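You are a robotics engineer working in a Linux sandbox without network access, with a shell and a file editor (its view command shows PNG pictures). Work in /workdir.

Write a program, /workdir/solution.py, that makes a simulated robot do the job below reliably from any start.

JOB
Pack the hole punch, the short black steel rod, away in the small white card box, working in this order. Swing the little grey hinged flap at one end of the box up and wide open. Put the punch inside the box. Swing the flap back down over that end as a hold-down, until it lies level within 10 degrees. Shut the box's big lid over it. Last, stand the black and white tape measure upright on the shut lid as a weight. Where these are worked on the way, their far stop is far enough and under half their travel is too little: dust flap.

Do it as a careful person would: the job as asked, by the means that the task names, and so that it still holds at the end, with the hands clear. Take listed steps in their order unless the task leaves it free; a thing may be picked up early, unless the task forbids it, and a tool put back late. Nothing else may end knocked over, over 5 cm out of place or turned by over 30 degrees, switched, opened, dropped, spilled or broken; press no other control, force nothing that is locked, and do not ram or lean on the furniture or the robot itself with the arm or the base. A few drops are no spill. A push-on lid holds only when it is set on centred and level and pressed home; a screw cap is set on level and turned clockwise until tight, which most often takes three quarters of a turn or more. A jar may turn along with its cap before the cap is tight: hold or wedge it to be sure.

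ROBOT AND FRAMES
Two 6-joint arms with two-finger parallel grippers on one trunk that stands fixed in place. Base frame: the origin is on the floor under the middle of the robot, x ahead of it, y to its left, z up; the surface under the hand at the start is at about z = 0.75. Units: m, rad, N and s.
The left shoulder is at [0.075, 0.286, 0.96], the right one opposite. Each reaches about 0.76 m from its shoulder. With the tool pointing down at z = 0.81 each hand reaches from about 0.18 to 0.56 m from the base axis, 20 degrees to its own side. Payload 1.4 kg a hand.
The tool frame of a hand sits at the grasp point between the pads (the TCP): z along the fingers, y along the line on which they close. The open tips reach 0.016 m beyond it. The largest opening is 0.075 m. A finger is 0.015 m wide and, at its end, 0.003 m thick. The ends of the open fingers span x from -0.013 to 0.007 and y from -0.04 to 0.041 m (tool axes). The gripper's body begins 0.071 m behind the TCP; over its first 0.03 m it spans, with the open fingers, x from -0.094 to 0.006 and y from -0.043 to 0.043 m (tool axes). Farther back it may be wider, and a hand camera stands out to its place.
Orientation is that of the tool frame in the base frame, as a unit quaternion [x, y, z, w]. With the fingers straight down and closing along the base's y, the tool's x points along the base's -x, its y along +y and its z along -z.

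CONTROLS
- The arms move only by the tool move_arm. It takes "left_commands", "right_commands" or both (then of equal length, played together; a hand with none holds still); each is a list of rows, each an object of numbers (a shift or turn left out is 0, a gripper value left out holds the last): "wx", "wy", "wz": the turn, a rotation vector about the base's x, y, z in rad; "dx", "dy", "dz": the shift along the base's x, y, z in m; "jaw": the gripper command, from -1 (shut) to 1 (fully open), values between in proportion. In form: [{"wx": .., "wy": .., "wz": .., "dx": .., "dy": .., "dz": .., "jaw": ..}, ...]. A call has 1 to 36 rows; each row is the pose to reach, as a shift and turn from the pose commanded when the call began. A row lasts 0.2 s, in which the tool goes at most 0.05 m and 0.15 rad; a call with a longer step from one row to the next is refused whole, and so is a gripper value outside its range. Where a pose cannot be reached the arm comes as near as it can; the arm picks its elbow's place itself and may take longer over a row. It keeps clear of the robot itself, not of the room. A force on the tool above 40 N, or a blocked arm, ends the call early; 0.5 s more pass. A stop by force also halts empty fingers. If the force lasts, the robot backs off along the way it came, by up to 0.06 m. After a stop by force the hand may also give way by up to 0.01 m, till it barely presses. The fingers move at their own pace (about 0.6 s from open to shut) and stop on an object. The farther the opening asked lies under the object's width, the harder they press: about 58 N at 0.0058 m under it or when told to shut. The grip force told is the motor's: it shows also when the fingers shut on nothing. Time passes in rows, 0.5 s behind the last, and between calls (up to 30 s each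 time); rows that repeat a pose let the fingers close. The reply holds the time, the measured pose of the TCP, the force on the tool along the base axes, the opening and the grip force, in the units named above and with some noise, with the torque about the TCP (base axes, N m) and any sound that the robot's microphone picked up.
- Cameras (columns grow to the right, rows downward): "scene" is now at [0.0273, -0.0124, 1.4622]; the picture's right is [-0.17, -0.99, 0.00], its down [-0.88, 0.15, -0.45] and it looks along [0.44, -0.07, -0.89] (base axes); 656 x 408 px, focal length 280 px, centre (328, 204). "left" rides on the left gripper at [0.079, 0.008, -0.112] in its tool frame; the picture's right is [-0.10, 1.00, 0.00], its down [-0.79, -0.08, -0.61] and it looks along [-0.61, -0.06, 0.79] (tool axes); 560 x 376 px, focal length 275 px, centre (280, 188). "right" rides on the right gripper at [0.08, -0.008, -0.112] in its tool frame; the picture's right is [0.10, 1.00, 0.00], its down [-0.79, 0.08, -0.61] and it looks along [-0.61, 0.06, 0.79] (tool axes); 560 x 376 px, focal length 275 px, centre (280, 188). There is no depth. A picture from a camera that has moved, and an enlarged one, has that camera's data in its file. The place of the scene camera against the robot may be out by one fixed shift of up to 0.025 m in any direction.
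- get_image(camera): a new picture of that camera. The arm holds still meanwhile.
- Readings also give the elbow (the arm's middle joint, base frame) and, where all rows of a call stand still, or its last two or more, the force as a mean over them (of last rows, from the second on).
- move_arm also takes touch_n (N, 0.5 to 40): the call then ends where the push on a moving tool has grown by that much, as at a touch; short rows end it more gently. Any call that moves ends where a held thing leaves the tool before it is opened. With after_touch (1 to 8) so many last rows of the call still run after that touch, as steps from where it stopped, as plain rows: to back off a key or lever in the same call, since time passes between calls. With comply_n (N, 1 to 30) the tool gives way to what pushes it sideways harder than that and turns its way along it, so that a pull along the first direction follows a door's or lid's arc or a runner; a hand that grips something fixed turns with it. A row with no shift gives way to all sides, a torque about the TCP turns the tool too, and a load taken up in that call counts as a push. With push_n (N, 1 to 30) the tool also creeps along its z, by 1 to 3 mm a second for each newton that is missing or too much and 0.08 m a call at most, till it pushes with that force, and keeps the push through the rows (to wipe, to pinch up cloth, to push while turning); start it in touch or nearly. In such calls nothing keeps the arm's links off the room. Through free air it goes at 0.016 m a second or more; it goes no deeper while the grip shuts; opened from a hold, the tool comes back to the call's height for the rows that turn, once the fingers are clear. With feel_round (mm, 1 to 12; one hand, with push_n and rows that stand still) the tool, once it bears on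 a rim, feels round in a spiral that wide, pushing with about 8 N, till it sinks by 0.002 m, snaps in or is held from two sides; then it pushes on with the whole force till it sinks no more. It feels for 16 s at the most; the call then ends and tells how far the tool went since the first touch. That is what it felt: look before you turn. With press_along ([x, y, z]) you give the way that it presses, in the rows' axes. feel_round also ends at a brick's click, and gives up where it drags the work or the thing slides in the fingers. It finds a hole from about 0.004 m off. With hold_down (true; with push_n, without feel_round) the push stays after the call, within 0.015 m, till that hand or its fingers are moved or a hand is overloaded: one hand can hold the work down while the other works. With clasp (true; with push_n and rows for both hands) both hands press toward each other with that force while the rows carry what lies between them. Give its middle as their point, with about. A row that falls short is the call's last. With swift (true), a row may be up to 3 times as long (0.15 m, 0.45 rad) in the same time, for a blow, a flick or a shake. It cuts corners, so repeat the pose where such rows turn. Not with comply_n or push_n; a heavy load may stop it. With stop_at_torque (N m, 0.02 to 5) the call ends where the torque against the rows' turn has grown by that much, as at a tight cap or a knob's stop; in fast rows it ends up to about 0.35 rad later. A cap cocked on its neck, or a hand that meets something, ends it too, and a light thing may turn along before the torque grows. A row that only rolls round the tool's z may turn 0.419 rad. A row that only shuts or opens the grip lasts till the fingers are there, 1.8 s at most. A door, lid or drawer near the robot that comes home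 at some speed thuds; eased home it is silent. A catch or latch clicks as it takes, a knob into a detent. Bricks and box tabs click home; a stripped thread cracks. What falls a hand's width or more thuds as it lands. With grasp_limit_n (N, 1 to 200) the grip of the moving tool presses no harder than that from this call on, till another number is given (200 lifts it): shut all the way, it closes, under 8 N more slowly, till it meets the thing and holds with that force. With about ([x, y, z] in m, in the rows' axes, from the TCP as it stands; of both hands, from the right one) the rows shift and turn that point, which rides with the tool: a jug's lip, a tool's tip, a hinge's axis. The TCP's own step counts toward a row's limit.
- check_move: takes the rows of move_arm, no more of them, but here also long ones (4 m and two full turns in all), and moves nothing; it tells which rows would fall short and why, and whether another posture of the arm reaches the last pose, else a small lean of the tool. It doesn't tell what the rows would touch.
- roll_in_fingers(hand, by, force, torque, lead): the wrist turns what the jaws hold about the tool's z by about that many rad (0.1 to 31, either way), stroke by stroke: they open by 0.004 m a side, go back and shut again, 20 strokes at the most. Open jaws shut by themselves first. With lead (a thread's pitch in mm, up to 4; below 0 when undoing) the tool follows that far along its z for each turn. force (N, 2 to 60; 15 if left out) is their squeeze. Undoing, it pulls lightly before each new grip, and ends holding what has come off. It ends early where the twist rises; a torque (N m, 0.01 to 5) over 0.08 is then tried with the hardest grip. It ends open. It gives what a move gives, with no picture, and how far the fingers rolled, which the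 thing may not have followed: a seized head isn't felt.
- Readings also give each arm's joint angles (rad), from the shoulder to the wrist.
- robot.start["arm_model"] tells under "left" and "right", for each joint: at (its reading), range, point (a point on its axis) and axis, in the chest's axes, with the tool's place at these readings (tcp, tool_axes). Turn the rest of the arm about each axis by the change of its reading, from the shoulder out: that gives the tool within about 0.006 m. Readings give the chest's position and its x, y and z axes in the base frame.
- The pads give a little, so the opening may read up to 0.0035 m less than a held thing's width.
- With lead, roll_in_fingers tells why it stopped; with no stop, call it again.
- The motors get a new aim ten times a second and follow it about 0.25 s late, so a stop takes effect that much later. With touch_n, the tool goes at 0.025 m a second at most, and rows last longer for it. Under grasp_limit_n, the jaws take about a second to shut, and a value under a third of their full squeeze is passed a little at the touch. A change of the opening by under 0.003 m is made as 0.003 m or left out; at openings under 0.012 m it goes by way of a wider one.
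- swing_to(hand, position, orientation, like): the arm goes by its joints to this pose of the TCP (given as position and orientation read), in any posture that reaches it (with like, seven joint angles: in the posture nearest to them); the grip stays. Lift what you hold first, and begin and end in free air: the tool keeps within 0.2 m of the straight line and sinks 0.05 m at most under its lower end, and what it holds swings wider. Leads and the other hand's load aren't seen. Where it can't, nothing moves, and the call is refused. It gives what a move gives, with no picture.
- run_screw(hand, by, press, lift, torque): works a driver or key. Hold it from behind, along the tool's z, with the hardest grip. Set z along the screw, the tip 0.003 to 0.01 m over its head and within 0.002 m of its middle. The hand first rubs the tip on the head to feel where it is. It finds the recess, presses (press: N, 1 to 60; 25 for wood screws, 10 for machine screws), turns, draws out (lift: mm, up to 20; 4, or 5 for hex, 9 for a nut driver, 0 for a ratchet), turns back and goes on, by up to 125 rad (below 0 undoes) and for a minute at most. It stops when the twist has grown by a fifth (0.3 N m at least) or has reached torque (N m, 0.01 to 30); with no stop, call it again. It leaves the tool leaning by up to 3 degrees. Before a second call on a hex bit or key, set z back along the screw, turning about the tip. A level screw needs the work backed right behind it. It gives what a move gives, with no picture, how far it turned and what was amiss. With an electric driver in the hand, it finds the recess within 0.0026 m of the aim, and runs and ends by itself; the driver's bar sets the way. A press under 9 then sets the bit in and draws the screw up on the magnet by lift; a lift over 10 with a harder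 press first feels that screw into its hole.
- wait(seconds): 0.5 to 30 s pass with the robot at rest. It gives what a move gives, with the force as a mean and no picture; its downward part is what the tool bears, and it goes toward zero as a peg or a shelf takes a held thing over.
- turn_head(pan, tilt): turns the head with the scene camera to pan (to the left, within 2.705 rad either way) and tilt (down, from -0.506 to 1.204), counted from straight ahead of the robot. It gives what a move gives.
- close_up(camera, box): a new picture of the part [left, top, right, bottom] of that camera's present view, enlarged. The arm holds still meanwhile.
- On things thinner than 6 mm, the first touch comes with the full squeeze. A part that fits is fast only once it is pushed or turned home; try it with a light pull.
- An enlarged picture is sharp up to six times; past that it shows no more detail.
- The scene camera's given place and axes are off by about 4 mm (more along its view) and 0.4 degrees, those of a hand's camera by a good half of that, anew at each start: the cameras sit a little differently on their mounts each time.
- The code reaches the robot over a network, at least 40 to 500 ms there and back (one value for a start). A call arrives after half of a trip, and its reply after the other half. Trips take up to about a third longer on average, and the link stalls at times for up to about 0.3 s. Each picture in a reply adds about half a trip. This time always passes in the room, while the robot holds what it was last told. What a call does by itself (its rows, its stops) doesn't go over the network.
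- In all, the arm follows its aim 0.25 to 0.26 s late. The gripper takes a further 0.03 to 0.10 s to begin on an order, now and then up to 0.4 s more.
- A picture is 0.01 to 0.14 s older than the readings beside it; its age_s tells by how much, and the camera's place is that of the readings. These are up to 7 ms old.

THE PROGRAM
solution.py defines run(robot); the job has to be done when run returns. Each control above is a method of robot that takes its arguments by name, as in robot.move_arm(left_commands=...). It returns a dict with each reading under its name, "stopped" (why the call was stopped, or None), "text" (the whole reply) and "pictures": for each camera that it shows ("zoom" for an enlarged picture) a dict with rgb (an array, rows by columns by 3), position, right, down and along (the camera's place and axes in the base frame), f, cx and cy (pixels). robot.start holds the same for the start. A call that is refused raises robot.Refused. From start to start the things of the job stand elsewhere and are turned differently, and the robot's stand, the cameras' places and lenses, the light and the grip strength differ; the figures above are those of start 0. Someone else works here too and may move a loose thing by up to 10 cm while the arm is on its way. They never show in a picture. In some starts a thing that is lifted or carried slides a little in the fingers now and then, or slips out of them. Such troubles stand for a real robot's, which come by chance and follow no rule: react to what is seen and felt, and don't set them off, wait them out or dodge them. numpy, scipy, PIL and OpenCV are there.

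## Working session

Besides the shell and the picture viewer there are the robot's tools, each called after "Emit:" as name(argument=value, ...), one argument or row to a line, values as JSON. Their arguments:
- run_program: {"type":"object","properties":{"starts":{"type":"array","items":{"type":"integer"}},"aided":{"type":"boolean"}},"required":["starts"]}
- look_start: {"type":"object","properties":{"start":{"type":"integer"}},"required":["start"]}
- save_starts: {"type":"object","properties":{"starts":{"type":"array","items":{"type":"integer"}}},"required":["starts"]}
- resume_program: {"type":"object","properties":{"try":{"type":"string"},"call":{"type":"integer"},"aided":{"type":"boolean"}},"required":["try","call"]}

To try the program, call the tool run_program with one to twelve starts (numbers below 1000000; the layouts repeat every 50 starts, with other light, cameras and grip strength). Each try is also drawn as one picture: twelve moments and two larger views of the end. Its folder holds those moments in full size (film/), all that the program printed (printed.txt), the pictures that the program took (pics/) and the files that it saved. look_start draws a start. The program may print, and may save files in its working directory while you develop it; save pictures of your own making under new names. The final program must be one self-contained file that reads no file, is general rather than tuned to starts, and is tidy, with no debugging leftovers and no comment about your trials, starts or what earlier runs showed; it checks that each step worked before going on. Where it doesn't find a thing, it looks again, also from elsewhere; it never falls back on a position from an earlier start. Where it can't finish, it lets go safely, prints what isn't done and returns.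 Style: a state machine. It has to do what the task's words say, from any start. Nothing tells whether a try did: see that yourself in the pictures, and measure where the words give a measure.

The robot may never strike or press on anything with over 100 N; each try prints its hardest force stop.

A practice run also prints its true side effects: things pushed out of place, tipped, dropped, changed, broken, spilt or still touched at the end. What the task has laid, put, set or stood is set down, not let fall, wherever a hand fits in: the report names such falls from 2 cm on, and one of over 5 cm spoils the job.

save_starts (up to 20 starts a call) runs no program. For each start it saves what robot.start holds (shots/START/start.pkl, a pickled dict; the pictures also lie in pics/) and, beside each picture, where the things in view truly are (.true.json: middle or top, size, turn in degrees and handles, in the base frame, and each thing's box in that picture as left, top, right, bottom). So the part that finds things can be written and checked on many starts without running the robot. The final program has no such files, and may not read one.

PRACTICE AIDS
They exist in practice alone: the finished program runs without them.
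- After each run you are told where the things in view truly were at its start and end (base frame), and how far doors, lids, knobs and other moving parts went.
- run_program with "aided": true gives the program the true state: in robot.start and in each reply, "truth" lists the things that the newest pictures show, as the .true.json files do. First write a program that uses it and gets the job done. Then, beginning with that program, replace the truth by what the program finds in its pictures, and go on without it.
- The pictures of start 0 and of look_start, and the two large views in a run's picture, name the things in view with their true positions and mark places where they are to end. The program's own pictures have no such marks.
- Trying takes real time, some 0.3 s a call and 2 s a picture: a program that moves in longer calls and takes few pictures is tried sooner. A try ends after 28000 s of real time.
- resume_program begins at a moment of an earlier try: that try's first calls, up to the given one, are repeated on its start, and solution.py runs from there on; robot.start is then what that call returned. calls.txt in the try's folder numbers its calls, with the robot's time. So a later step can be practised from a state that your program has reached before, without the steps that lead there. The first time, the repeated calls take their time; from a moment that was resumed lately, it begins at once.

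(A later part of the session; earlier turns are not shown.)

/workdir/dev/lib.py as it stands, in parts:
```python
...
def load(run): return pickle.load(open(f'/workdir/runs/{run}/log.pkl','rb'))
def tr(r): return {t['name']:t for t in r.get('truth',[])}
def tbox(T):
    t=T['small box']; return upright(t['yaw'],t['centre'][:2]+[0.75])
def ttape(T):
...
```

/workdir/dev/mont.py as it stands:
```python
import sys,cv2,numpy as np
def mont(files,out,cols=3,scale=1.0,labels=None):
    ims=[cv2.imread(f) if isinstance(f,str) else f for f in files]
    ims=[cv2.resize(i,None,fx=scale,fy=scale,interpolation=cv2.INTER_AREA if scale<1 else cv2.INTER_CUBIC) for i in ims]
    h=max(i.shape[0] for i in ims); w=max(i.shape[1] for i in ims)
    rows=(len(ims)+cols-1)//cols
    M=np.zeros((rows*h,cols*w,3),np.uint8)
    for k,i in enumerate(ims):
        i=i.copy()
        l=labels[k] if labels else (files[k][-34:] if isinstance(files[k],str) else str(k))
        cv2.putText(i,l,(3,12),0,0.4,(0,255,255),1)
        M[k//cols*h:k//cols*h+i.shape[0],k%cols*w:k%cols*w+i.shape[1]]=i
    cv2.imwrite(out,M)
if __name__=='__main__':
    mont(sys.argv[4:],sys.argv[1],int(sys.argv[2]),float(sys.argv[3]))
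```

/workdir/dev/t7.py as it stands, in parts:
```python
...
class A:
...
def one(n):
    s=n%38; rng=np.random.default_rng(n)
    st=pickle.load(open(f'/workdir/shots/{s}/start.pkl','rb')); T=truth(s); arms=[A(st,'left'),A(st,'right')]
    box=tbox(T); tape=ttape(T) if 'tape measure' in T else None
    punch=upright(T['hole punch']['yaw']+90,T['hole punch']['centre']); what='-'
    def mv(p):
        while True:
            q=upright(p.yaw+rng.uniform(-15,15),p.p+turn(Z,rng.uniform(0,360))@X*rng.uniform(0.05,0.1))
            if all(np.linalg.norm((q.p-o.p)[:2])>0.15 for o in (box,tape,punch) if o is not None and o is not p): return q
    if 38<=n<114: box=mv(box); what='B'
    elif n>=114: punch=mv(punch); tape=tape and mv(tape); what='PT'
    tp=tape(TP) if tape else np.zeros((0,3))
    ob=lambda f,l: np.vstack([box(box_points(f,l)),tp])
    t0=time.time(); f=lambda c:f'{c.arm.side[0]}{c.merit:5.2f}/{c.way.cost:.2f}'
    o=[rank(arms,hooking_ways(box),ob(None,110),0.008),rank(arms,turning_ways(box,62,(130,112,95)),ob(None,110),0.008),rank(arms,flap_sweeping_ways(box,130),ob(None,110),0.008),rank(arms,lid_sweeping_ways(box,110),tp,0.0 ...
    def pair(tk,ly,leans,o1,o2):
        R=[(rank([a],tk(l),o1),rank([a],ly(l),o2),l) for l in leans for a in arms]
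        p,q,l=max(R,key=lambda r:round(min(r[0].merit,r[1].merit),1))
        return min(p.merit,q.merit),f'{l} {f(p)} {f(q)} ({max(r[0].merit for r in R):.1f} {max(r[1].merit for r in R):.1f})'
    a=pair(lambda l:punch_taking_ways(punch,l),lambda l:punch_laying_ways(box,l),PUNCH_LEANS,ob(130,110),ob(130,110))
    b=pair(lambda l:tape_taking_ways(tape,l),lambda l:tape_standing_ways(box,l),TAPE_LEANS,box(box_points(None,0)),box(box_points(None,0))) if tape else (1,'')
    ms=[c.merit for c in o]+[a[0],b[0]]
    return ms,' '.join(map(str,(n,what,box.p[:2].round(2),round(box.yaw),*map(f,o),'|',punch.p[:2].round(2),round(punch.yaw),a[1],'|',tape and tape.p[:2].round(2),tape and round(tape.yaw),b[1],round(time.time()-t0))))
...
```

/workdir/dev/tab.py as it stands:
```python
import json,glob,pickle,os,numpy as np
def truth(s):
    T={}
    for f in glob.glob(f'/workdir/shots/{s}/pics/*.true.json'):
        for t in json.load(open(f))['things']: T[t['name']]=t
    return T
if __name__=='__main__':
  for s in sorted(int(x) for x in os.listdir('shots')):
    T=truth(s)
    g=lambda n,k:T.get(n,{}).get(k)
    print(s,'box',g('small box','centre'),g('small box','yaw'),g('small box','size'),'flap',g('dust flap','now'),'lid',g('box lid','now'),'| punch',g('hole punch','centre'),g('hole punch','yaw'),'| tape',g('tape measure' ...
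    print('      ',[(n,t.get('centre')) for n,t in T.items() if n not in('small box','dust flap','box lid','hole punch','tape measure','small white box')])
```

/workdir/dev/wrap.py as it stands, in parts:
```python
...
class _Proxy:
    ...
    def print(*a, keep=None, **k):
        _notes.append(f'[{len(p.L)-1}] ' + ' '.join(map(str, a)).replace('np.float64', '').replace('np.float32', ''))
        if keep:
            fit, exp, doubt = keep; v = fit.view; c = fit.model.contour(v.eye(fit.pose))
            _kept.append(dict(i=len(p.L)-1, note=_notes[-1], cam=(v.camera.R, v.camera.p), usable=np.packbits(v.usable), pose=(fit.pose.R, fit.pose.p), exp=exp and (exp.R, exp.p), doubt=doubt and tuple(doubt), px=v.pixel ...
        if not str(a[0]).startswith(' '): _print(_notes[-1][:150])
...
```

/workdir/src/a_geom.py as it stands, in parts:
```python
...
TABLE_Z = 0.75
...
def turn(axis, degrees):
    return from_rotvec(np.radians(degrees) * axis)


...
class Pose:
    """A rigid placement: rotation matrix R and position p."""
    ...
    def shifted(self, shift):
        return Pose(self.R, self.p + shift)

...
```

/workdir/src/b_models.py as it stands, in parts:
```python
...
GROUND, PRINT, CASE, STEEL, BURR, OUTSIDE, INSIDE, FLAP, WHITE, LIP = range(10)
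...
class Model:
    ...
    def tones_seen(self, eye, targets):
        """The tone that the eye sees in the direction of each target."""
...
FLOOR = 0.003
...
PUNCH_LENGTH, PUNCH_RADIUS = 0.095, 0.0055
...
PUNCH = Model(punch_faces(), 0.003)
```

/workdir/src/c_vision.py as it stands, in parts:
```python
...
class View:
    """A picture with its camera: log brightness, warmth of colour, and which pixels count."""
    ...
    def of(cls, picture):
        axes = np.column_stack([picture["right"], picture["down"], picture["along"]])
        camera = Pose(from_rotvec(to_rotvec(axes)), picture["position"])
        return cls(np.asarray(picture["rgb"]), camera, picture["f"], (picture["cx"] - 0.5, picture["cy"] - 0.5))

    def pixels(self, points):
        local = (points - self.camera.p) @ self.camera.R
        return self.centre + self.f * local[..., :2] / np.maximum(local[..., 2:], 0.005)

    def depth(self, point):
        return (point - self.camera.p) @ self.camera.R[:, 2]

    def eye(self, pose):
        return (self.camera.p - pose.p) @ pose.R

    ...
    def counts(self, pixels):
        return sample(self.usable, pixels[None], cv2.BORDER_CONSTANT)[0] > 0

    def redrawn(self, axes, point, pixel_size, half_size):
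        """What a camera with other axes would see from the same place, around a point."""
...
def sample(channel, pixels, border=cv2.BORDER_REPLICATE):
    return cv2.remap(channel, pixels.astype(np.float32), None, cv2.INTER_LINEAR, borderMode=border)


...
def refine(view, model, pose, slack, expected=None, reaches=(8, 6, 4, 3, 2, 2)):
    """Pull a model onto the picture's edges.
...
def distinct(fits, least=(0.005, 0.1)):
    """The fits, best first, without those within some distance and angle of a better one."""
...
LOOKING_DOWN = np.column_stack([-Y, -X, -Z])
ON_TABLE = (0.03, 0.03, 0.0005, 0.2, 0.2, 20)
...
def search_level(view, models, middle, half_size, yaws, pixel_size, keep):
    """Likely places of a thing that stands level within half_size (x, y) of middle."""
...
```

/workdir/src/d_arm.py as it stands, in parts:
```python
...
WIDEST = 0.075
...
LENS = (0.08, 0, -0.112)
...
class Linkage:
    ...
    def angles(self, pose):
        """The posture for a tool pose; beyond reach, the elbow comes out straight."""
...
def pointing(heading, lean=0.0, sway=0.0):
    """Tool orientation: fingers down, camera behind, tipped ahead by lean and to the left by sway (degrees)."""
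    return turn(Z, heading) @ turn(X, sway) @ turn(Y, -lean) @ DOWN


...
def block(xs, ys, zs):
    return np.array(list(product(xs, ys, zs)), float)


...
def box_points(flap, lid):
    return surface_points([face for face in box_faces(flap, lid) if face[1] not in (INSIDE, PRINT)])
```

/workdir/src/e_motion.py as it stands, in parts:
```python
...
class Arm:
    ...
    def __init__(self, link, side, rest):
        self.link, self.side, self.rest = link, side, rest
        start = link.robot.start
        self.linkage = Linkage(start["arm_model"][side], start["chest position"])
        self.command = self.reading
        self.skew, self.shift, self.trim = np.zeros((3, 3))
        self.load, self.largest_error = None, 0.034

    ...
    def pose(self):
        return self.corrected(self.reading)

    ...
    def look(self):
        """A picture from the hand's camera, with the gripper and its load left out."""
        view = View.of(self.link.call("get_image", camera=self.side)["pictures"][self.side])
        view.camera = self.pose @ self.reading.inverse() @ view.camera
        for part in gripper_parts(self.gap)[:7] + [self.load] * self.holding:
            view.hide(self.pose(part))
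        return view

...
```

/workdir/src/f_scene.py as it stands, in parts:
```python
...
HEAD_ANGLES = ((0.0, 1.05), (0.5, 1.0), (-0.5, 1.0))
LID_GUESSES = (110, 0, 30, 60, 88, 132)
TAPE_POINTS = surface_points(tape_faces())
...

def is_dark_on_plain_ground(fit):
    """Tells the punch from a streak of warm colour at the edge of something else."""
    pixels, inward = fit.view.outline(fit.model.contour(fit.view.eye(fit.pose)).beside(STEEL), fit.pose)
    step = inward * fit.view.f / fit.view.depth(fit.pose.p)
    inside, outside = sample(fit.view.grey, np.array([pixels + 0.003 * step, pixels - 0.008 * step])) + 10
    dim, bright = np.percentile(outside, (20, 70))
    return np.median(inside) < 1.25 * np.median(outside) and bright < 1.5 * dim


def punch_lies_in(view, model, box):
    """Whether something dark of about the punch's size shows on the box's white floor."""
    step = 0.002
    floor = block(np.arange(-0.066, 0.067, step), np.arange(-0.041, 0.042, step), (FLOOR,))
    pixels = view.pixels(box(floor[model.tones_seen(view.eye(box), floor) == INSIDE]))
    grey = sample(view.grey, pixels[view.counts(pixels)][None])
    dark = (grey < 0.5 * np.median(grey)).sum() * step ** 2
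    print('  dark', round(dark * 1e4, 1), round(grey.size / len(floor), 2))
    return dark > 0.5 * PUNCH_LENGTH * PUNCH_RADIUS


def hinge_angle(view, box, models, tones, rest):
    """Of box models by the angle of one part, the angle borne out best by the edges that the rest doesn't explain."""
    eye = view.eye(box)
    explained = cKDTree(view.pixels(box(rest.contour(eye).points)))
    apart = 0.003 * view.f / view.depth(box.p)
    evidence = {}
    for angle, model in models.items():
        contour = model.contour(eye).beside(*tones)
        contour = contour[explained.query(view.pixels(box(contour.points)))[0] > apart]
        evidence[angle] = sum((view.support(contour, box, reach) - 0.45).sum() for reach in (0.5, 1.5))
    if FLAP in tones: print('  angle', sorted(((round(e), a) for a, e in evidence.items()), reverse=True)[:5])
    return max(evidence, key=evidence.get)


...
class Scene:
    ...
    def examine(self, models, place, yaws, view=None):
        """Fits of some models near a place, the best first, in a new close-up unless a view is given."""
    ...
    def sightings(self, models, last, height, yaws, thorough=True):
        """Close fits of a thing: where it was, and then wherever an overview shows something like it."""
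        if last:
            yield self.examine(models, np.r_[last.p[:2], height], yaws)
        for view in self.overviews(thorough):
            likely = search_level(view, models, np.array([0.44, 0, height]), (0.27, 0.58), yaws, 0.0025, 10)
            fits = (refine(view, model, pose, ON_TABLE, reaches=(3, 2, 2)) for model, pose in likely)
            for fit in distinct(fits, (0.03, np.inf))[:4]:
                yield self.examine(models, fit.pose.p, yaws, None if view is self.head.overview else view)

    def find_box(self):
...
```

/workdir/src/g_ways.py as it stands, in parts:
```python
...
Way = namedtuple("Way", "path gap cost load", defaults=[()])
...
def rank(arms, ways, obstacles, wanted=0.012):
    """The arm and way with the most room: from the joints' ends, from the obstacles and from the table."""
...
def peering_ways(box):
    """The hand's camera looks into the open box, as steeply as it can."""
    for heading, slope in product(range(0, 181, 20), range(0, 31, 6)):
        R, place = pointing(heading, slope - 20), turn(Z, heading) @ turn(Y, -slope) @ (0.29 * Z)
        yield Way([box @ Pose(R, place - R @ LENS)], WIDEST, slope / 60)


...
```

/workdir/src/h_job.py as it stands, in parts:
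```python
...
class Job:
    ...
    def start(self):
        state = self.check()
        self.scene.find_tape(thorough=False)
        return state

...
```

```bash
cd /workdir && python3 dev/sm.py 012_start33; python3 dev/sm.py 012_start15;  python3 dev/sm.py 012_start16;  python3 dev/sm.py 012_start13; grep -h dark runs/012*/notes.txt | tr '\n' ' '; grep -h dark runs/011*/notes.txt | cut -c1-60| awk '{printf "%.1f %.2f | ", $3*1e4,$4}'
```

```text
012_start33 real 294 cpu 54 f1 l110 s.9 [-0.0 110.0 [523,-27] -78] 
 8 RAISE_FLAP l1.0 (5mm 2d .93) (1mm 0d .81) f52 l110 s.9 [52.7 110.0 [525,-32] -78] 
 19 OPEN_FLAP r0.98 (16mm 2d .85) (6mm 1d .75) (1mm 0d .75) f130 l110 s.86 [128.2 110.1 [529,-29] -76] 
 38 TAKE_PUNCH r1.0 (8mm 1d .89) (1mm 0d .86) low-0.1/8.1N 
 59 LAY_PUNCH (13mm 2d .86) (3mm 0d .83) low-1.8/3.8N 
 80 LOOK_INSIDE f130 l110 s.86 [128.1 110.1 [529,-29] -76] LOOK_INSIDE: no hand has a clear way to the work 
 83 RECOVER f130 l110 s.86 [128.1 110.1 [529,-29] -76] 
 85 TAKE_PUNCH l0.02 (14mm 2d .77) (2mm 1d .67) low-3.1/4.5N 
 109 LAY_PUNCH (9mm 3d .91) (1mm 1d .86) low-2.5/2.9N 
 128 LOOK_INSIDE f130 l108 s.86 [128.2 109.6 [531,-29] -77] LOOK_INSIDE: no hand has a clear way to the work 
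 132 RECOVER f130 l108 s.86 [128.2 109.6 [531,-29] -77] 
 134 TAKE_PUNCH r0.03 (54mm 2d .86) TAKE_PUNCH: the right hand does not see the thing where it was 
 137 RECOVER f130 l108 s.86 [128.2 109.6 [531,-29] -77] 
 141 TAKE_PUNCH r0.04 (58mm 2d .85) TAKE_PUNCH: the right hand does not see the thing where it was 
 144 RECOVER f130 l108 s.86 [128.2 109.6 [531,-29] -77] 
 148 TAKE_PUNCH r0.04 (58mm 2d .84) TAKE_PUNCH: the right hand does not see the thing where it was 
 151 RECOVER f130 l108 s.86 [128.2 109.6 [531,-29] -77] 
 155 GIVE_UP Not done: put the punch in the box; swing the flap back down; shut the lid; stand the tape measure on the lid
012_start15 real 329 cpu 45 f1 l110 s.88 [-0.0 110.0 [402,42] -128] 
 8 RAISE_FLAP l1.0 (6mm 4d .89) (2mm 1d .79) f61 l110 s.89 [61.1 110.0 [402,42] -128] 
 18 OPEN_FLAP l0.98 (5mm 4d .91) (2mm 1d .86) f127 l110 s.92 [124.6 110.0 [402,43] -128] 
 31 TAKE_PUNCH r1.0 (18mm 4d .93) (4mm 0d .91) low-3.4/10.2N 
 53 LAY_PUNCH LAY_PUNCH: the right arm stopped: stopped in row 6 (right hand): the held thing left the tool; the commanded p 
 54 RECOVER 
 55 LOOK_INSIDE f127 l110 s.91 [124.6 110.0 [402,43] -128] (9mm 5d .95) dark 2.3 1.0 f127 l110 s.91 [124.6 110.0 [402,43] -128] 
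 66 TAKE_PUNCH r0.84 (16mm 5d .92) (3mm 0d .91) low-9.0/6.1N 
 88 LAY_PUNCH (16mm 5d .89) (4mm 0d .92) low-4.9/4.6N 
 110 LOOK_INSIDE f127 l110 s.91 [124.6 110.1 [402,43] -128] (10mm 5d .95) dark 7.2 1.0 f127 l110 s.91 [124.6 110.1 [402,43] -128] 
 121 CLOSE_FLAP l0.9 (7mm 4d .9) (3mm 0d .87) f-2 l110 s.88 [-5.0 110.1 [402,44] -128] 
 132 SHUT_LID r0.91 (29mm 5d .93) (10mm 0d .91) (1mm 0d .94) fNone l0 s.96 [-5.0 -0.0 [402,44] -128] 
 145 TAKE_TAPE l1.0 (6mm 4d .93) (2mm 0d .91) 
 156 STAND_TAPE (5mm 4d .97) (1mm 0d .96) low4.7/3.1N fNone l0 s.93 [-5.0 -0.0 [402,44] -128] onlid 0.96 [-0.004 -0.001 0.071]
012_start16 real 291 cpu 42 f1 l110 s.86 [-0.0 110.0 [473,91] -83] 
 8 RAISE_FLAP l1.0 (23mm 3d .88) (2mm 1d .77) f55 l110 s.86 [57.0 110.0 [474,88] -83] 
 17 OPEN_FLAP r0.94 (44mm 4d .78) OPEN_FLAP: the right hand does not see the thing where it was 
 19 RECOVER f55 l110 s.85 [57.0 110.0 [474,88] -83] 
 23 OPEN_FLAP r0.94 (44mm 4d .78) OPEN_FLAP: the right hand does not see the thing where it was 
 25 RECOVER f55 l110 s.85 [57.0 110.0 [474,88] -83] 
 29 OPEN_FLAP r0.94 (45mm 4d .76) (9mm 1d .87) (2mm 0d .8) f130 l112 s.81 [128.9 110.4 [476,95] -84] 
 48 TAKE_PUNCH l0.73 (18mm 2d .86) (4mm 0d .88) low-6.4/3.9N 
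 73 LAY_PUNCH (14mm 3d .86) (4mm 1d .9) low-4.5/4.4N 
 95 LOOK_INSIDE f130 l112 s.82 [128.9 110.4 [476,95] -84] (13mm 6d .79) dark 6.6 1.0 f130 l112 s.82 [128.9 110.4 [476,95] -84] 
 104 CLOSE_FLAP r0.9 (50mm 5d .8) (7mm 1d .69) (1mm 0d .69) f-5 l112 s.87 [-5.0 110.4 [476,95] -84] 
 116 SHUT_LID l0.76 (19mm 2d .87) (6mm 0d .76) (1mm 0d .77) fNone l0 s.96 [-5.0 -0.0 [476,95] -84] 
 128 TAKE_TAPE l1.0 (16mm 3d .92) (4mm 0d .92) 
 139 STAND_TAPE (14mm 4d .96) (1mm 0d .96) low5.6/2.1N fNone l0 s.92 [-5.0 -0.0 [476,95] -84] onlid 0.9 [0.002 0.004 0.069]
012_start13 real 321 cpu 49 f1 l110 s.92 [-0.0 110.0 [483,5] -90] 
 8 RAISE_FLAP l1.0 (17mm 5d .91) (2mm 1d .86) f58 l110 s.92 [58.3 110.0 [484,4] -90] 
 18 OPEN_FLAP r0.98 (7mm 2d .85) (3mm 1d .89) f130 l110 s.88 [126.7 110.0 [485,0] -89] 
 34 TAKE_PUNCH r1.0 (46mm 5d .96) TAKE_PUNCH: the right hand does not see the thing where it was 
 64 RECOVER f127 l110 s.9 [126.7 110.0 [485,0] -89] 
 68 TAKE_PUNCH r1.0 (12mm 1d .93) (2mm 0d .91) low-0.1/7.5N 
 88 LAY_PUNCH (6mm 3d .89) (2mm 0d .93) low2.6/4.2N 
 105 LOOK_INSIDE f127 l110 s.9 [126.7 110.1 [485,0] -89] (11mm 2d .95) dark 8.9 1.0 f127 l110 s.9 [126.7 110.1 [485,0] -89] 
 114 CLOSE_FLAP r0.9 (11mm 2d .77) (6mm 0d .71) f-5 l110 s.94 [-5.0 110.1 [485,0] -89] 
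 126 SHUT_LID l0.66 (17mm 6d .94) (4mm 0d .71) fNone l0 s.96 [-5.0 -0.0 [485,0] -89] 
 137 TAKE_TAPE l1.0 (7mm 8d .9) (4mm 0d .89) 
 149 STAND_TAPE (13mm 4d .96) (1mm 0d .97) low3.8/2.0N fNone l0 s.92 [-5.0 -0.0 [485,0] -88] onlid 0.94 [-0.003 0.007 0.061]
[111]   dark 8.9 1.0 [62]   dark 2.3 1.0 [117]   dark 7.2 1.0 [101]   dark 6.6 1.0 [79]   dark 8.3 0.86 [75]   dark 7.9 0.86 [84]   dark 8.1 0.93 [79]   dark 12.2 1.0 7.4 0.97 | 7.4 0.99 | 7.6 0.92 | 8.4 0.98 | 7.0 0.93 | 7.8 0.97 | 7.5 0.97 | 6.1 0.86 | 6.3 0.95 | 7.2 0.98 | 5.7 0.83 | 8.2 0.97 | 
```

```bash
cd /workdir && sed -n '/STATE TAKE_PUNCH/,/STATE LAY/p' runs/012_start13/notes.txt | grep -v lower | cut -c1-100; for r in runs/012*; do grep -A1 -m1 "STATE TAKE_PUNCH" $r/notes.txt | tail -1; done; python3 - <<'E'
import sys; sys.path.insert(0,'/workdir/dev')
from lib import *
ims=[]
for run,i in(('012_start15',62),('012_start15',117),('012_start13',36)):
    L=load(run); ims.append(np.ascontiguousarray(list(L[i][2]['pictures'].values())[0]['rgb'][...,::-1]))
mont(ims,'/workdir/dev/m1.png',3,1,['a','b','c'])
E
```

```text
[34]  STATE TAKE_PUNCH
[36]   examine [0.312 0.298 0.756] -88 0.46
[37]   examine [0.312 0.333 0.756] -88 0.46
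[38]   examine [ 0.43  -0.642  0.756] -18 0.44
[39]   examine [ 0.423 -0.621  0.756] 161 0.34
[40]   examine [0.279 0.379 0.756] 178 0.47
[41]   examine [ 0.66  -0.295  0.756] -179 0.63
[42]   examine [ 0.643 -0.296  0.756] 0 0.67
[45]   examine [0.313 0.273 0.755] -88 0.45
[46]   examine [ 0.662 -0.294  0.756] 179 0.54
[47]   examine [ 0.627 -0.345  0.756] -80 0.58
[48]   examine [0.269 0.426 0.755] -2 0.48
[51]   examine [0.311 0.227 0.756] -88 0.44
[52]   examine [ 0.422 -0.58   0.755] 163 0.42
[53]   examine [0.31  0.314 0.756] -88 0.48
[54]   examine [0.31  0.314 0.756] -88 0.49
[55]   examine [ 0.495 -0.631  0.756] -20 0.35
[56]   examine [ 0.518 -0.638  0.756] 168 0.42
[59]   examine [0.707 0.513 0.755] 9 0.9
[59]   examine [0.772 0.507 0.756] -26 0.85
[59]   examine [0.773 0.507 0.756] -27 0.85
[59]   examine [0.458 0.077 0.755] -29 0.71
[59]   examine [0.46  0.078 0.756] -31 0.73
[59]   examine [0.454 0.079 0.756] -28 0.73
[62]   examine [0.481 0.076 0.755] 176 0.83
[62]   examine [ 0.568 -0.298  0.755] -110 0.73
[62]   examine [ 0.606 -0.288  0.755] 158 0.81
[62]   examine [ 0.606 -0.288  0.755] 159 0.81
[62]   examine [ 0.442 -0.205  0.756] 87 0.8
[62]   way right 1.0 0.0
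[64]   align right [ 39.4 -21.8   9.3] [-3.4  0.4  4.2] 0.96 0.91
[64] TAKE_PUNCH: the right hand does not see the thing where it was
[64]  STATE RECOVER
[65]  STATE CHECK
[67]   examine [ 0.476 -0.     0.749] -88 0.9
[68]   angle [(32, 127), (28, 130), (2, 79), (1, 82), (0, 88)]
[68]   BOX [ 0.476 -0.     0.75 ] -88.4 flap 127 lid 110 0.9 0.7494
[68]  STATE TAKE_PUNCH
[69]   examine [ 0.474 -0.227  0.757] 94 0.87
[70]   examine [ 0.473 -0.226  0.757] 93 0.85
[70]   way right 1.0 0.0
[72]   align right [10.9  5.2  0.3] [-0.3  0.  -0.9] 0.93 1.0
[74]   align right [-0.4 -1.9 -0.5] [-0. -0.  0.] 0.91 1.0
[88]  STATE LAY_PUNCH
[36]   examine [0.312 0.298 0.756] -88 0.46
[33]   examine [ 0.564 -0.241  0.756] -178 0.68
[50]   examine [ 0.556 -0.259  0.756] -178 0.65
[34]   examine [0.567 0.56  0.755] 58 0.58
[32]   examine [ 0.545 -0.288  0.756] 0 0.64
[34]   examine [ 0.575 -0.233  0.755] -177 0.68
[40]   examine [ 0.597 -0.294  0.756] 0 0.64
[37]   examine [ 0.587 -0.305  0.756] -1 0.63
```

View /workdir/dev/m1.png

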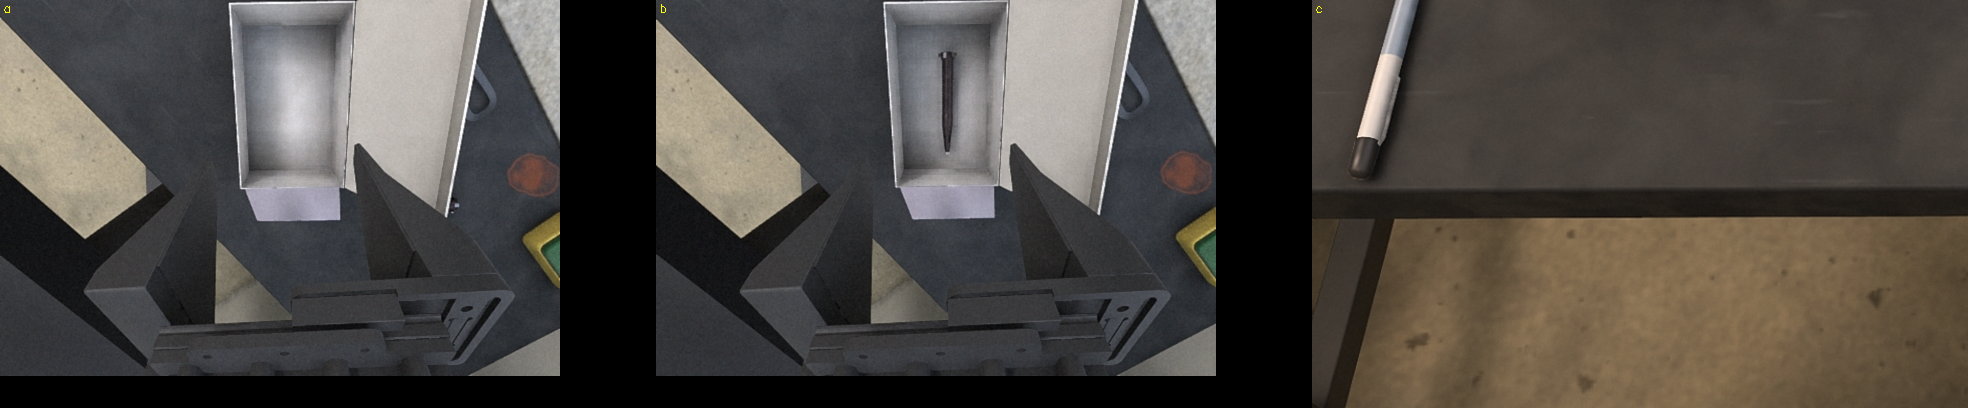

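```bash
cd /workdir && cat > dev/ov.py <<'E'
# cache of head overviews with the punch's true place
from lib import *
from tab import truth
C=[]
for s in range(38):
    st=pickle.load(open(f'shots/{s}/start.pkl','rb')); T=truth(s); C.append((f's{s}',st['pictures']['scene'],T))
for d in sorted(glob.glob('runs/01*')):
    run=os.path.basename(d); L=load(run); n=0; last=None
    for i,(c,kw,r) in enumerate(L):
        T=tr(r)
        if c=='get_image' and kw['camera']=='scene' and 'hole punch' in T and 'small box' in T and np.linalg.norm(np.subtract(T['hole punch']['centre'],T['small box']['centre'])[:2])>0.06 and T['hole punch']['centre']!=last:
            last=T['hole punch']['centre']; C.append((f'{run}:{i}',r['pictures']['scene'],T))
pickle.dump(C,open('dev/ov.pkl','wb')); print(len(C))
E
python3 dev/ov.py
cat > dev/t9.py <<'E'
from lib import *
def streaks(view, dbg=None):
    pixel_size=0.0025; middle=np.array([0.44,0,TABLE_Z+PUNCH_RADIUS])
    plan=view.redrawn(LOOKING_DOWN,middle,pixel_size,(0.66,0.36))
    window=np.ones((11,11),np.uint8)
    smooth=cv2.GaussianBlur(plan.grey,(0,0),1.5)+10
    plain=(cv2.dilate(smooth,window[:7,:7])<1.7*cv2.erode(smooth,window[:7,:7]))&(plan.usable>0)
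    best=np.zeros_like(plan.grey)
    for angle in np.radians(range(0,180,10)):
        along=np.array([np.cos(angle),np.sin(angle)]); dx,dy=np.round(4.5*along).astype(int)
        ridge=plan.warmth-np.maximum(*(np.roll(plan.warmth,(s*dx,-s*dy),(0,1)) for s in(1,-1)))
        line=cv2.line(np.zeros((31,31),np.float32),*(np.round(15+s*15*along).astype(int) for s in(1,-1)),1)
        best=np.maximum(best,cv2.filter2D(ridge.clip(-0.01,0.04)*plain,-1,line/line.sum()))
    rows,cols=np.nonzero((best==cv2.dilate(best,np.ones((25,25))))&(best>0.003))
    order=np.argsort(-best[rows,cols])[:6]
    if dbg is not None: dbg+=[plan.rgb[...,::-1].astype(np.uint8),cv2.cvtColor((best*8000).clip(0,255).astype(np.uint8),cv2.COLOR_GRAY2BGR)]
    return [(middle+LOOKING_DOWN[:,:2]@((np.array([cols[k],rows[k]])-plan.pixels(middle))*pixel_size),best[rows[k],cols[k]]) for k in order]
C=pickle.load(open('dev/ov.pkl','rb')); out=[]
for name,pic,T in C:
    v=View.of(pic); S=streaks(v); p=np.array(T['hole punch']['centre'])
    hit=[k for k,(q,s) in enumerate(S) if np.linalg.norm(q-p)<0.045]
    other=max([s for q,s in S if np.linalg.norm(q-p)>=0.045],default=0)
    out.append(f'{name.replace("_start","/")} {hit[0] if hit else "-"} {S[hit[0]][1]*1000 if hit else 0:.0f}/{other*1000:.0f}')
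print(' | '.join(out))
E
time python3 dev/t9.py
```

```text
61
s0 - 0/40 | s1 - 0/40 | s2 - 0/39 | s3 0 32/31 | s4 - 0/40 | s5 2 38/40 | s6 - 0/40 | s7 0 40/34 | s8 - 0/40 | s9 0 39/31 | s10 - 0/39 | s11 - 0/40 | s12 0 40/39 | s13 5 40/40 | s14 - 0/40 | s15 - 0/40 | s16 - 0/39 | s17 - 0/40 | s18 - 0/40 | s19 - 0/40 | s20 0 39/28 | s21 - 0/38 | s22 0 40/0 | s23 0 29/21 | s24 0 40/26 | s25 - 0/35 | s26 - 0/40 | s27 0 39/30 | s28 0 40/31 | s29 0 40/31 | s30 - 0/40 | s31 1 40/40 | s32 0 40/40 | s33 0 36/28 | s34 - 0/40 | s35 0 37/32 | s36 - 0/40 | s37 - 0/37 | 010/0:4 0 40/37 | 010/14:4 0 40/0 | 010/33:4 1 40/40 | 011/1:4 1 40/40 | 011/10:4 1 40/40 | 011/11:4 2 37/40 | 011/12:4 0 40/39 | 011/13:4 - 0/40 | 011/2:4 2 40/40 | 011/33:4 2 39/40 | 011/5:4 1 40/40 | 011/6:4 1 38/40 | 011/7:4 0 40/35 | 011/8:4 2 40/40 | 011/9:4 1 40/40 | 012/13:4 - 0/40 | 012/15:4 4 39/40 | 012/16:4 0 39/36 | 012/2:4 2 40/40 | 012/27:4 0 40/40 | 012/3:4 1 40/40 | 012/33:4 1 39/40 | 012/4:4 0 40/36
real	0m9.692s
user	0m9.593s
sys	0m0.157s
```

```bash
cd /workdir && cat >> dev/t9.py <<'E'
ims=[]
for name,pic,T in C:
    if name in('012_start13:4','012_start15:4'): streaks(View.of(pic),ims)
mont(ims,'dev/m1.png',2,1.6,['']*4)
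E
python3 dev/t9.py >/dev/null
```

```text
(no output)
```

View /workdir/dev/m1.png

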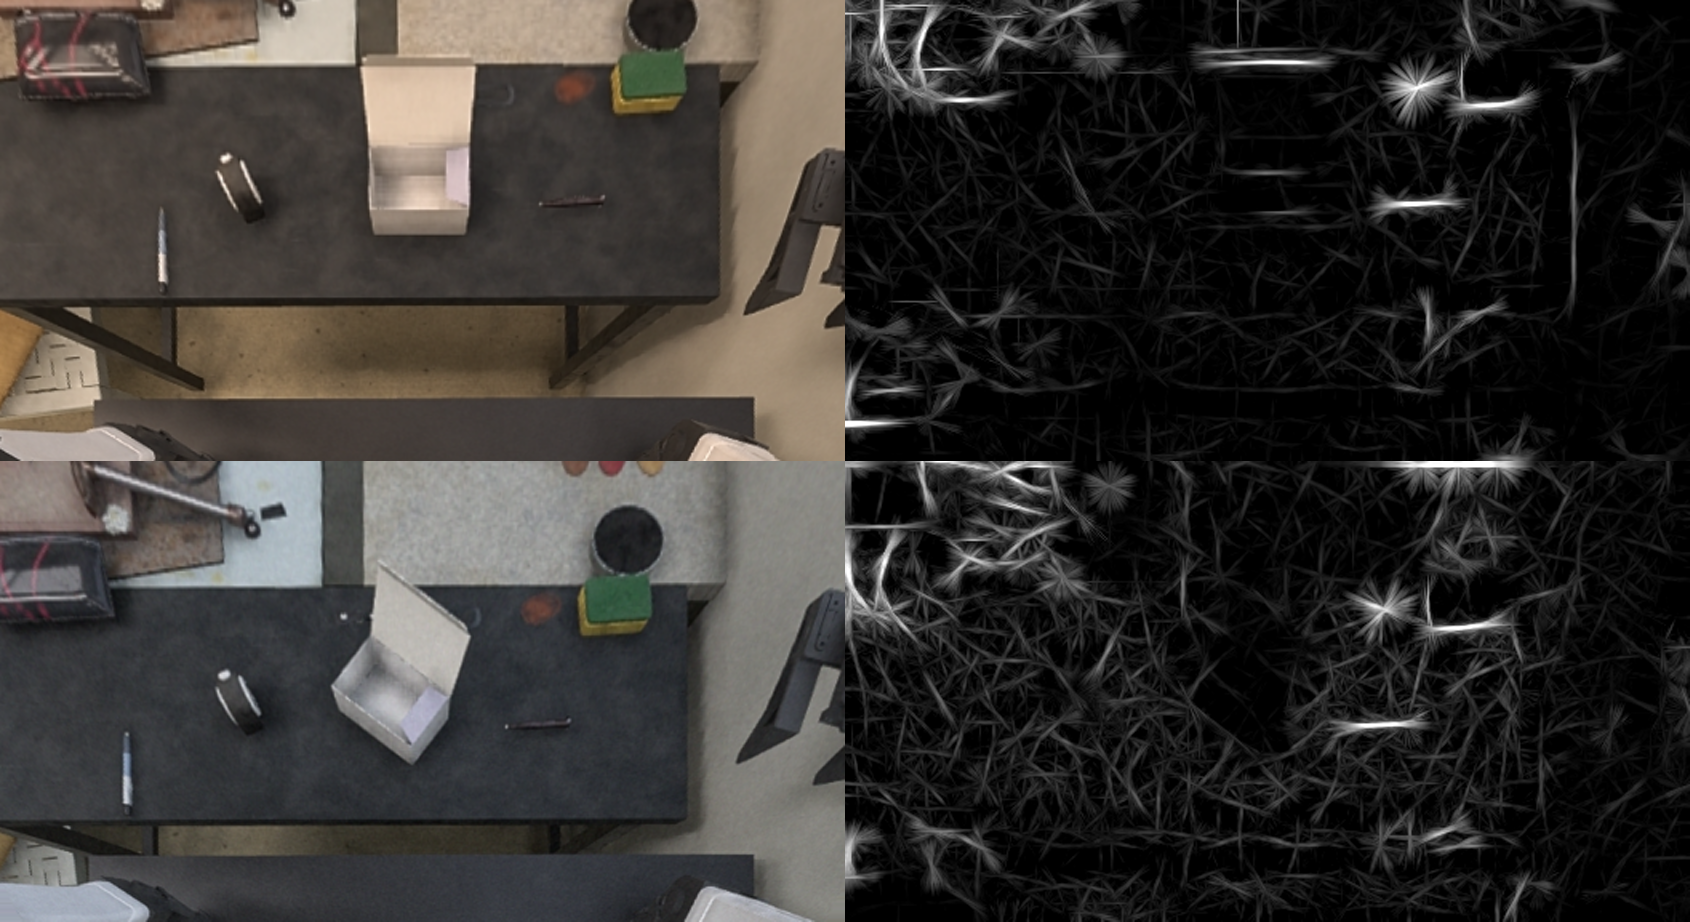

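```bash
cd /workdir && python3 - <<'E'
def sub(p,a,b):
    s=open(p).read(); assert s.count(a)==1,(p,a,s.count(a)); open(p,'w').write(s.replace(a,b))
p='src/f_scene.py'
sub(p,'''def is_dark_on_plain_ground(fit):''','''def likely_places(view, models, height, yaws):
    """Where an overview shows something like one of the models."""
    likely = search_level(view, models, np.r_[WORK_MIDDLE, height], WORK_HALF_SIZE, yaws, 0.0025, 10)
    fits = (refine(view, model, pose, ON_TABLE, reaches=(3, 2, 2)) for model, pose in likely)
    return [fit.pose.p for fit in distinct(fits, (0.03, np.inf))[:4]]


def warm_streaks(view, height):
    """Where an overview shows a streak of the punch's size that is warmer, but no brighter, than its ground."""
    pixel_size, middle = 0.0025, np.r_[WORK_MIDDLE, height]
    plan = view.redrawn(LOOKING_DOWN, middle, pixel_size, np.add(WORK_HALF_SIZE[::-1], 0.04))
    grey = cv2.GaussianBlur(plan.grey, (0, 0), 1.2) + 10
    dark = (grey < 1.6 * np.percentile(grey, 30)) & (plan.usable > 0)
    best = np.zeros_like(grey)
    for angle in np.radians(range(0, 180, 10)):
        along = np.array([np.cos(angle), np.sin(angle)])
        sides = [np.round(4.5 * along * (side, -side)).astype(int) for side in (1, -1)]
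        ridge = plan.warmth - np.maximum(*(np.roll(plan.warmth, side, (0, 1)) for side in sides))
        dull = dark & (grey < 1.2 * np.minimum(*(np.roll(grey, side, (0, 1)) for side in sides)))
        line = cv2.line(np.zeros((31, 31)), *(np.round(15 + side * along).astype(int) for side in (15, -15)), 1)
        best = np.maximum(best, cv2.filter2D(np.tanh(ridge / 0.05) * dull, -1, line / line.sum()))
    peaks = np.argwhere((best == cv2.dilate(best, np.ones((25, 25)))) & (best > 0.1))
    return [middle + LOOKING_DOWN[:, :2] @ (peak[::-1] - plan.pixels(middle)) * pixel_size
            for peak in sorted(peaks, key=lambda peak: -best[tuple(peak)])[:4]]


def is_dark_on_plain_ground(fit):''')
sub(p,"LID_GUESSES =","WORK_MIDDLE, WORK_HALF_SIZE = (0.44, 0.0), (0.27, 0.58)\nLID_GUESSES =")
sub(p,'''            likely = search_level(view, models, np.array([0.44, 0, height]), (0.27, 0.58), yaws, 0.0025, 10)
            fits = (refine(view, model, pose, ON_TABLE, reaches=(3, 2, 2)) for model, pose in likely)
            for fit in distinct(fits, (0.03, np.inf))[:4]:
                yield self.examine(models, fit.pose.p, yaws, None if view is self.head.overview else view)
''','''            for place in warm_streaks(view, height) if PUNCH in models else likely_places(view, models, height, yaws):
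                yield self.examine(models, place, yaws, None if view is self.head.overview else view)
''')
s=open(p).read(); a=s.index('def punch_lies_in'); b=s.index('def hinge_angle')
s=s[:a]+'''def punch_lies_in(view, model, box):
    """Whether something dark and narrow, of about the punch's size, shows on the box's white floor."""
    step = 0.002
    floor = block(np.arange(-0.066, 0.067, step), np.arange(-0.041, 0.042, step), (FLOOR,))
    pixels = view.pixels(box(floor))
    size = int(0.022 * view.f / view.depth(box.p))
    shade = view.grey / (cv2.morphologyEx(view.grey, cv2.MORPH_CLOSE, np.ones((size, size))) + 1)
    dark = (sample(shade, pixels[None])[0] < 0.6) & view.counts(pixels) & (model.tones_seen(view.eye(box), floor) == INSIDE)
    print('  dark', round(dark.sum() * step ** 2 * 1e4, 1))
    return dark.sum() * step ** 2 > 0.4 * PUNCH_LENGTH * PUNCH_RADIUS


'''+s[b:]; open(p,'w').write(s)
sub('src/g_ways.py','''product(range(0, 181, 20), range(0, 31, 6)):
        R, place = pointing(heading, slope - 20), turn(Z, heading) @ turn(Y, -slope) @ (0.29 * Z)
        yield Way([box @ Pose(R, place - R @ LENS)], WIDEST, slope / 60)''','''product(range(0, 360, 20), range(0, 37, 6), (20, 10)):
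        R, place = pointing(heading, slope - glance), turn(Z, heading) @ turn(Y, -slope) @ (0.28 * Z)
        yield Way([box @ Pose(R, place - R @ LENS)], WIDEST, slope / 60 + (20 - glance) / 40)''')
sub('src/g_ways.py','for heading, slope in product','for heading, slope, glance in product')
sub('src/e_motion.py',"None, 0.034","None, 0.056")
E
cat > dev/t9.py <<'E'
from t7 import *
C=pickle.load(open('dev/ov.pkl','rb')); out=[]
for name,pic,T in C:
    v=View.of(pic); S=warm_streaks(v,0.7555); p=np.array(T['hole punch']['centre'])
    hit=[k for k,q in enumerate(S) if np.linalg.norm(q-p)<0.045]
    out.append(f'{hit[0] if hit else "-"}')
print(''.join(out[:38]),''.join(out[38:]))
for n in list(range(38)):
    s=n%38; st=pickle.load(open(f'/workdir/shots/{s}/start.pkl','rb')); T=truth(s); arms=[A(st,'left'),A(st,'right')]
    o=[]
    for dx in(0,0.08):
        box=tbox(T).shifted(dx*X); c=rank(arms,peering_ways(box),box(box_points(130,110)),0.03); o.append(float(round(c.merit,2)))
    if min(o)<0.1: print(s,box.p,o,arms[1].linkage.angles(c.way.path[0]))
print(arms[1].linkage.low,arms[1].linkage.high)
E
python3 dev/t9.py
```

```text
0--1-0-0-220-011--1-01300-00303--011-- 10300-00-31-02211--11-3
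33 [ 0.603 -0.027  0.75 ] [0.4, -1.24] [ 0.6494  1.0992  0.3476  1.4899  0.2847 -2.2075]
[-2.5832 -1.5358  0.42   -1.2958 -1.5358 -2.0595] [3.0193 2.0595 2.8141 1.776  1.5359 2.0594]
```

```bash
cd /workdir && cat > dev/t9.py <<'E'
from lib import *
import inspect
src=open('src/f_scene.py').read(); src=src[src.index('def warm_streaks'):src.index('def is_dark')]
exec(src.replace('return [middle','return [(best[tuple(peak)], middle').replace('* pixel_size\n            for','* pixel_size)\n            for').replace('[:4]','[:9]'))
C=pickle.load(open('dev/ov.pkl','rb')); out=[]
for name,pic,T in C[38:50]:
    v=View.of(pic); S=warm_streaks(v,0.7555); p=np.array(T['hole punch']['centre'])
    print(name,[f'{s:.2f}'+('*' if np.linalg.norm(q-p)<0.045 else f'({q[0]:.2f},{q[1]:.2f})') for k,(s,q) in enumerate(S) if k<3 or np.linalg.norm(q-p)<0.045])
E
python3 dev/t9.py
```

```text
010_start0:4 ['0.71(0.75,0.34)', '0.66*', '0.57(0.56,-0.28)']
010_start14:4 ['0.84*', '0.63(0.75,0.40)', '0.63(0.74,0.33)']
010_start33:4 ['1.00(0.74,0.62)', '0.99(0.74,0.51)', '0.87(0.74,0.45)', '0.71*']
011_start1:4 ['0.69*', '0.64(0.75,0.33)', '0.63(0.57,-0.30)']
011_start10:4 ['0.65*', '0.63(0.68,0.27)', '0.61(0.64,0.35)']
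011_start11:4 ['0.99(0.74,0.62)', '0.99(0.74,0.62)', '0.99(0.74,0.61)', '0.73*']
011_start12:4 ['0.74*', '0.61(0.66,0.33)', '0.58(0.75,-0.35)']
011_start13:4 ['0.84*', '0.76(0.44,-0.57)', '0.62(0.28,0.39)']
011_start2:4 ['0.78(0.75,0.39)', '0.66(0.57,-0.23)', '0.63(0.75,0.45)', '0.46*']
011_start33:4 ['1.00(0.74,0.62)', '0.85(0.74,0.45)', '0.67(0.74,0.51)', '0.63*']
011_start5:4 ['0.65(0.57,-0.18)', '0.52*', '0.43(0.75,0.52)']
011_start6:4 ['0.61(0.56,-0.24)', '0.60(0.70,0.39)', '0.56(0.18,0.62)']
```

```bash
cd /workdir && python3 - <<'E'
p='src/f_scene.py'
s=open(p).read(); a=s.index('def warm_streaks'); b=s.index('def is_dark')
s=s[:a]+'''def warm_streaks(view, height):
    """Where an overview shows a streak of the punch's size and warm colour on the plain, dark table."""
    pixel_size, middle = 0.0025, np.r_[WORK_MIDDLE, height]
    plan = view.redrawn(LOOKING_DOWN, middle, pixel_size, WORK_HALF_SIZE[::-1])
    grey, warmth = (cv2.GaussianBlur(channel, (0, 0), 1.2) for channel in (plan.grey + 10, plan.warmth))
    table = np.percentile(grey, 30)
    dark = (grey < 1.6 * table) & (plan.usable > 0)
    plain = dark & (np.abs(warmth - cv2.mean(warmth, dark.astype(np.uint8))[0]) < 0.05)
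    plain = np.pad(plain[5:-5, 5:-5], 5)
    best = np.zeros_like(grey)
    for angle in np.radians(range(0, 180, 10)):
        along = np.array([np.cos(angle), np.sin(angle)])
        sides = [np.round(5 * along * (side, -side)).astype(int) for side in (1, -1)]
        ridge = plan.warmth - np.maximum(*(np.roll(warmth, side, (0, 1)) for side in sides))
        alone = np.minimum(*(np.roll(plain, side, (0, 1)) for side in sides)) & (grey < 2.2 * table)
        line = cv2.line(np.zeros((31, 31)), *(np.round(15 + side * along).astype(int) for side in (15, -15)), 1)
        best = np.maximum(best, cv2.filter2D(np.tanh(ridge / 0.05) * alone, -1, line / line.sum()))
    peaks = np.argwhere((best == cv2.dilate(best, np.ones((25, 25)))) & (best > 0.2))
    return [middle + LOOKING_DOWN[:, :2] @ (peak[::-1] - plan.pixels(middle)) * pixel_size
            for peak in sorted(peaks, key=lambda peak: -best[tuple(peak)])[:4]]


'''+s[b:]; open(p,'w').write(s)
E
sed -i 's/C\[38:50\]/C/; $d' dev/t9.py; cat >> dev/t9.py <<'E'
    out.append(f"{max([s for s,q in S if np.linalg.norm(q-p)<0.045],default=0)*100:.0f}/{max([s for s,q in S if np.linalg.norm(q-p)>=0.045],default=0)*100:.0f}")
print(*out[:38]);print(*out[38:])
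E
python3 dev/t9.py
```

```text
87/54 81/51 82/38 69/36 0/59 77/43 48/37 91/59 35/52 87/55 91/64 27/41 94/39 39/59 92/40 44/42 36/50 58/55 76/46 0/38 79/49 81/46 90/56 86/42 93/40 0/48 90/38 88/43 58/56 92/46 76/49 0/47 85/52 83/58 88/50 80/36 54/52 62/48
88/35 92/51 87/57 85/30 89/34 87/48 93/52 46/61 90/45 87/52 87/37 82/55 89/31 89/42 89/32 0/65 88/30 88/45 92/40 86/39 90/39 87/53 0/53
```

```bash
cd /workdir && python3 - <<'E'
def sub(p,a,b):
    s=open(p).read(); assert s.count(a)==1,(p,a,s.count(a)); open(p,'w').write(s.replace(a,b))
sub('src/f_scene.py','''    dark = (grey < 1.6 * table) & (plan.usable > 0)
    plain = dark & (np.abs(warmth - cv2.mean(warmth, dark.astype(np.uint8))[0]) < 0.05)
''','''    dark = grey < 1.7 * table
    plain = dark & (np.abs(warmth - np.median(warmth[grey <= table])) < 0.06) & (plan.usable > 0)
''')
E
python3 dev/t9.py
```

```text
87/59 87/64 82/48 69/40 0/62 82/45 48/41 91/59 35/52 87/55 91/67 53/54 94/43 86/62 92/45 93/60 36/50 58/55 76/48 0/45 88/59 81/46 90/56 86/44 93/40 0/65 90/38 88/49 84/64 92/46 85/48 80/47 85/52 83/58 88/54 80/36 67/61 62/56
88/28 92/42 87/57 85/27 89/29 90/48 93/49 91/61 90/42 87/52 87/48 82/51 89/45 89/39 89/29 88/65 88/48 88/42 92/35 86/48 90/48 87/53 86/53
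```

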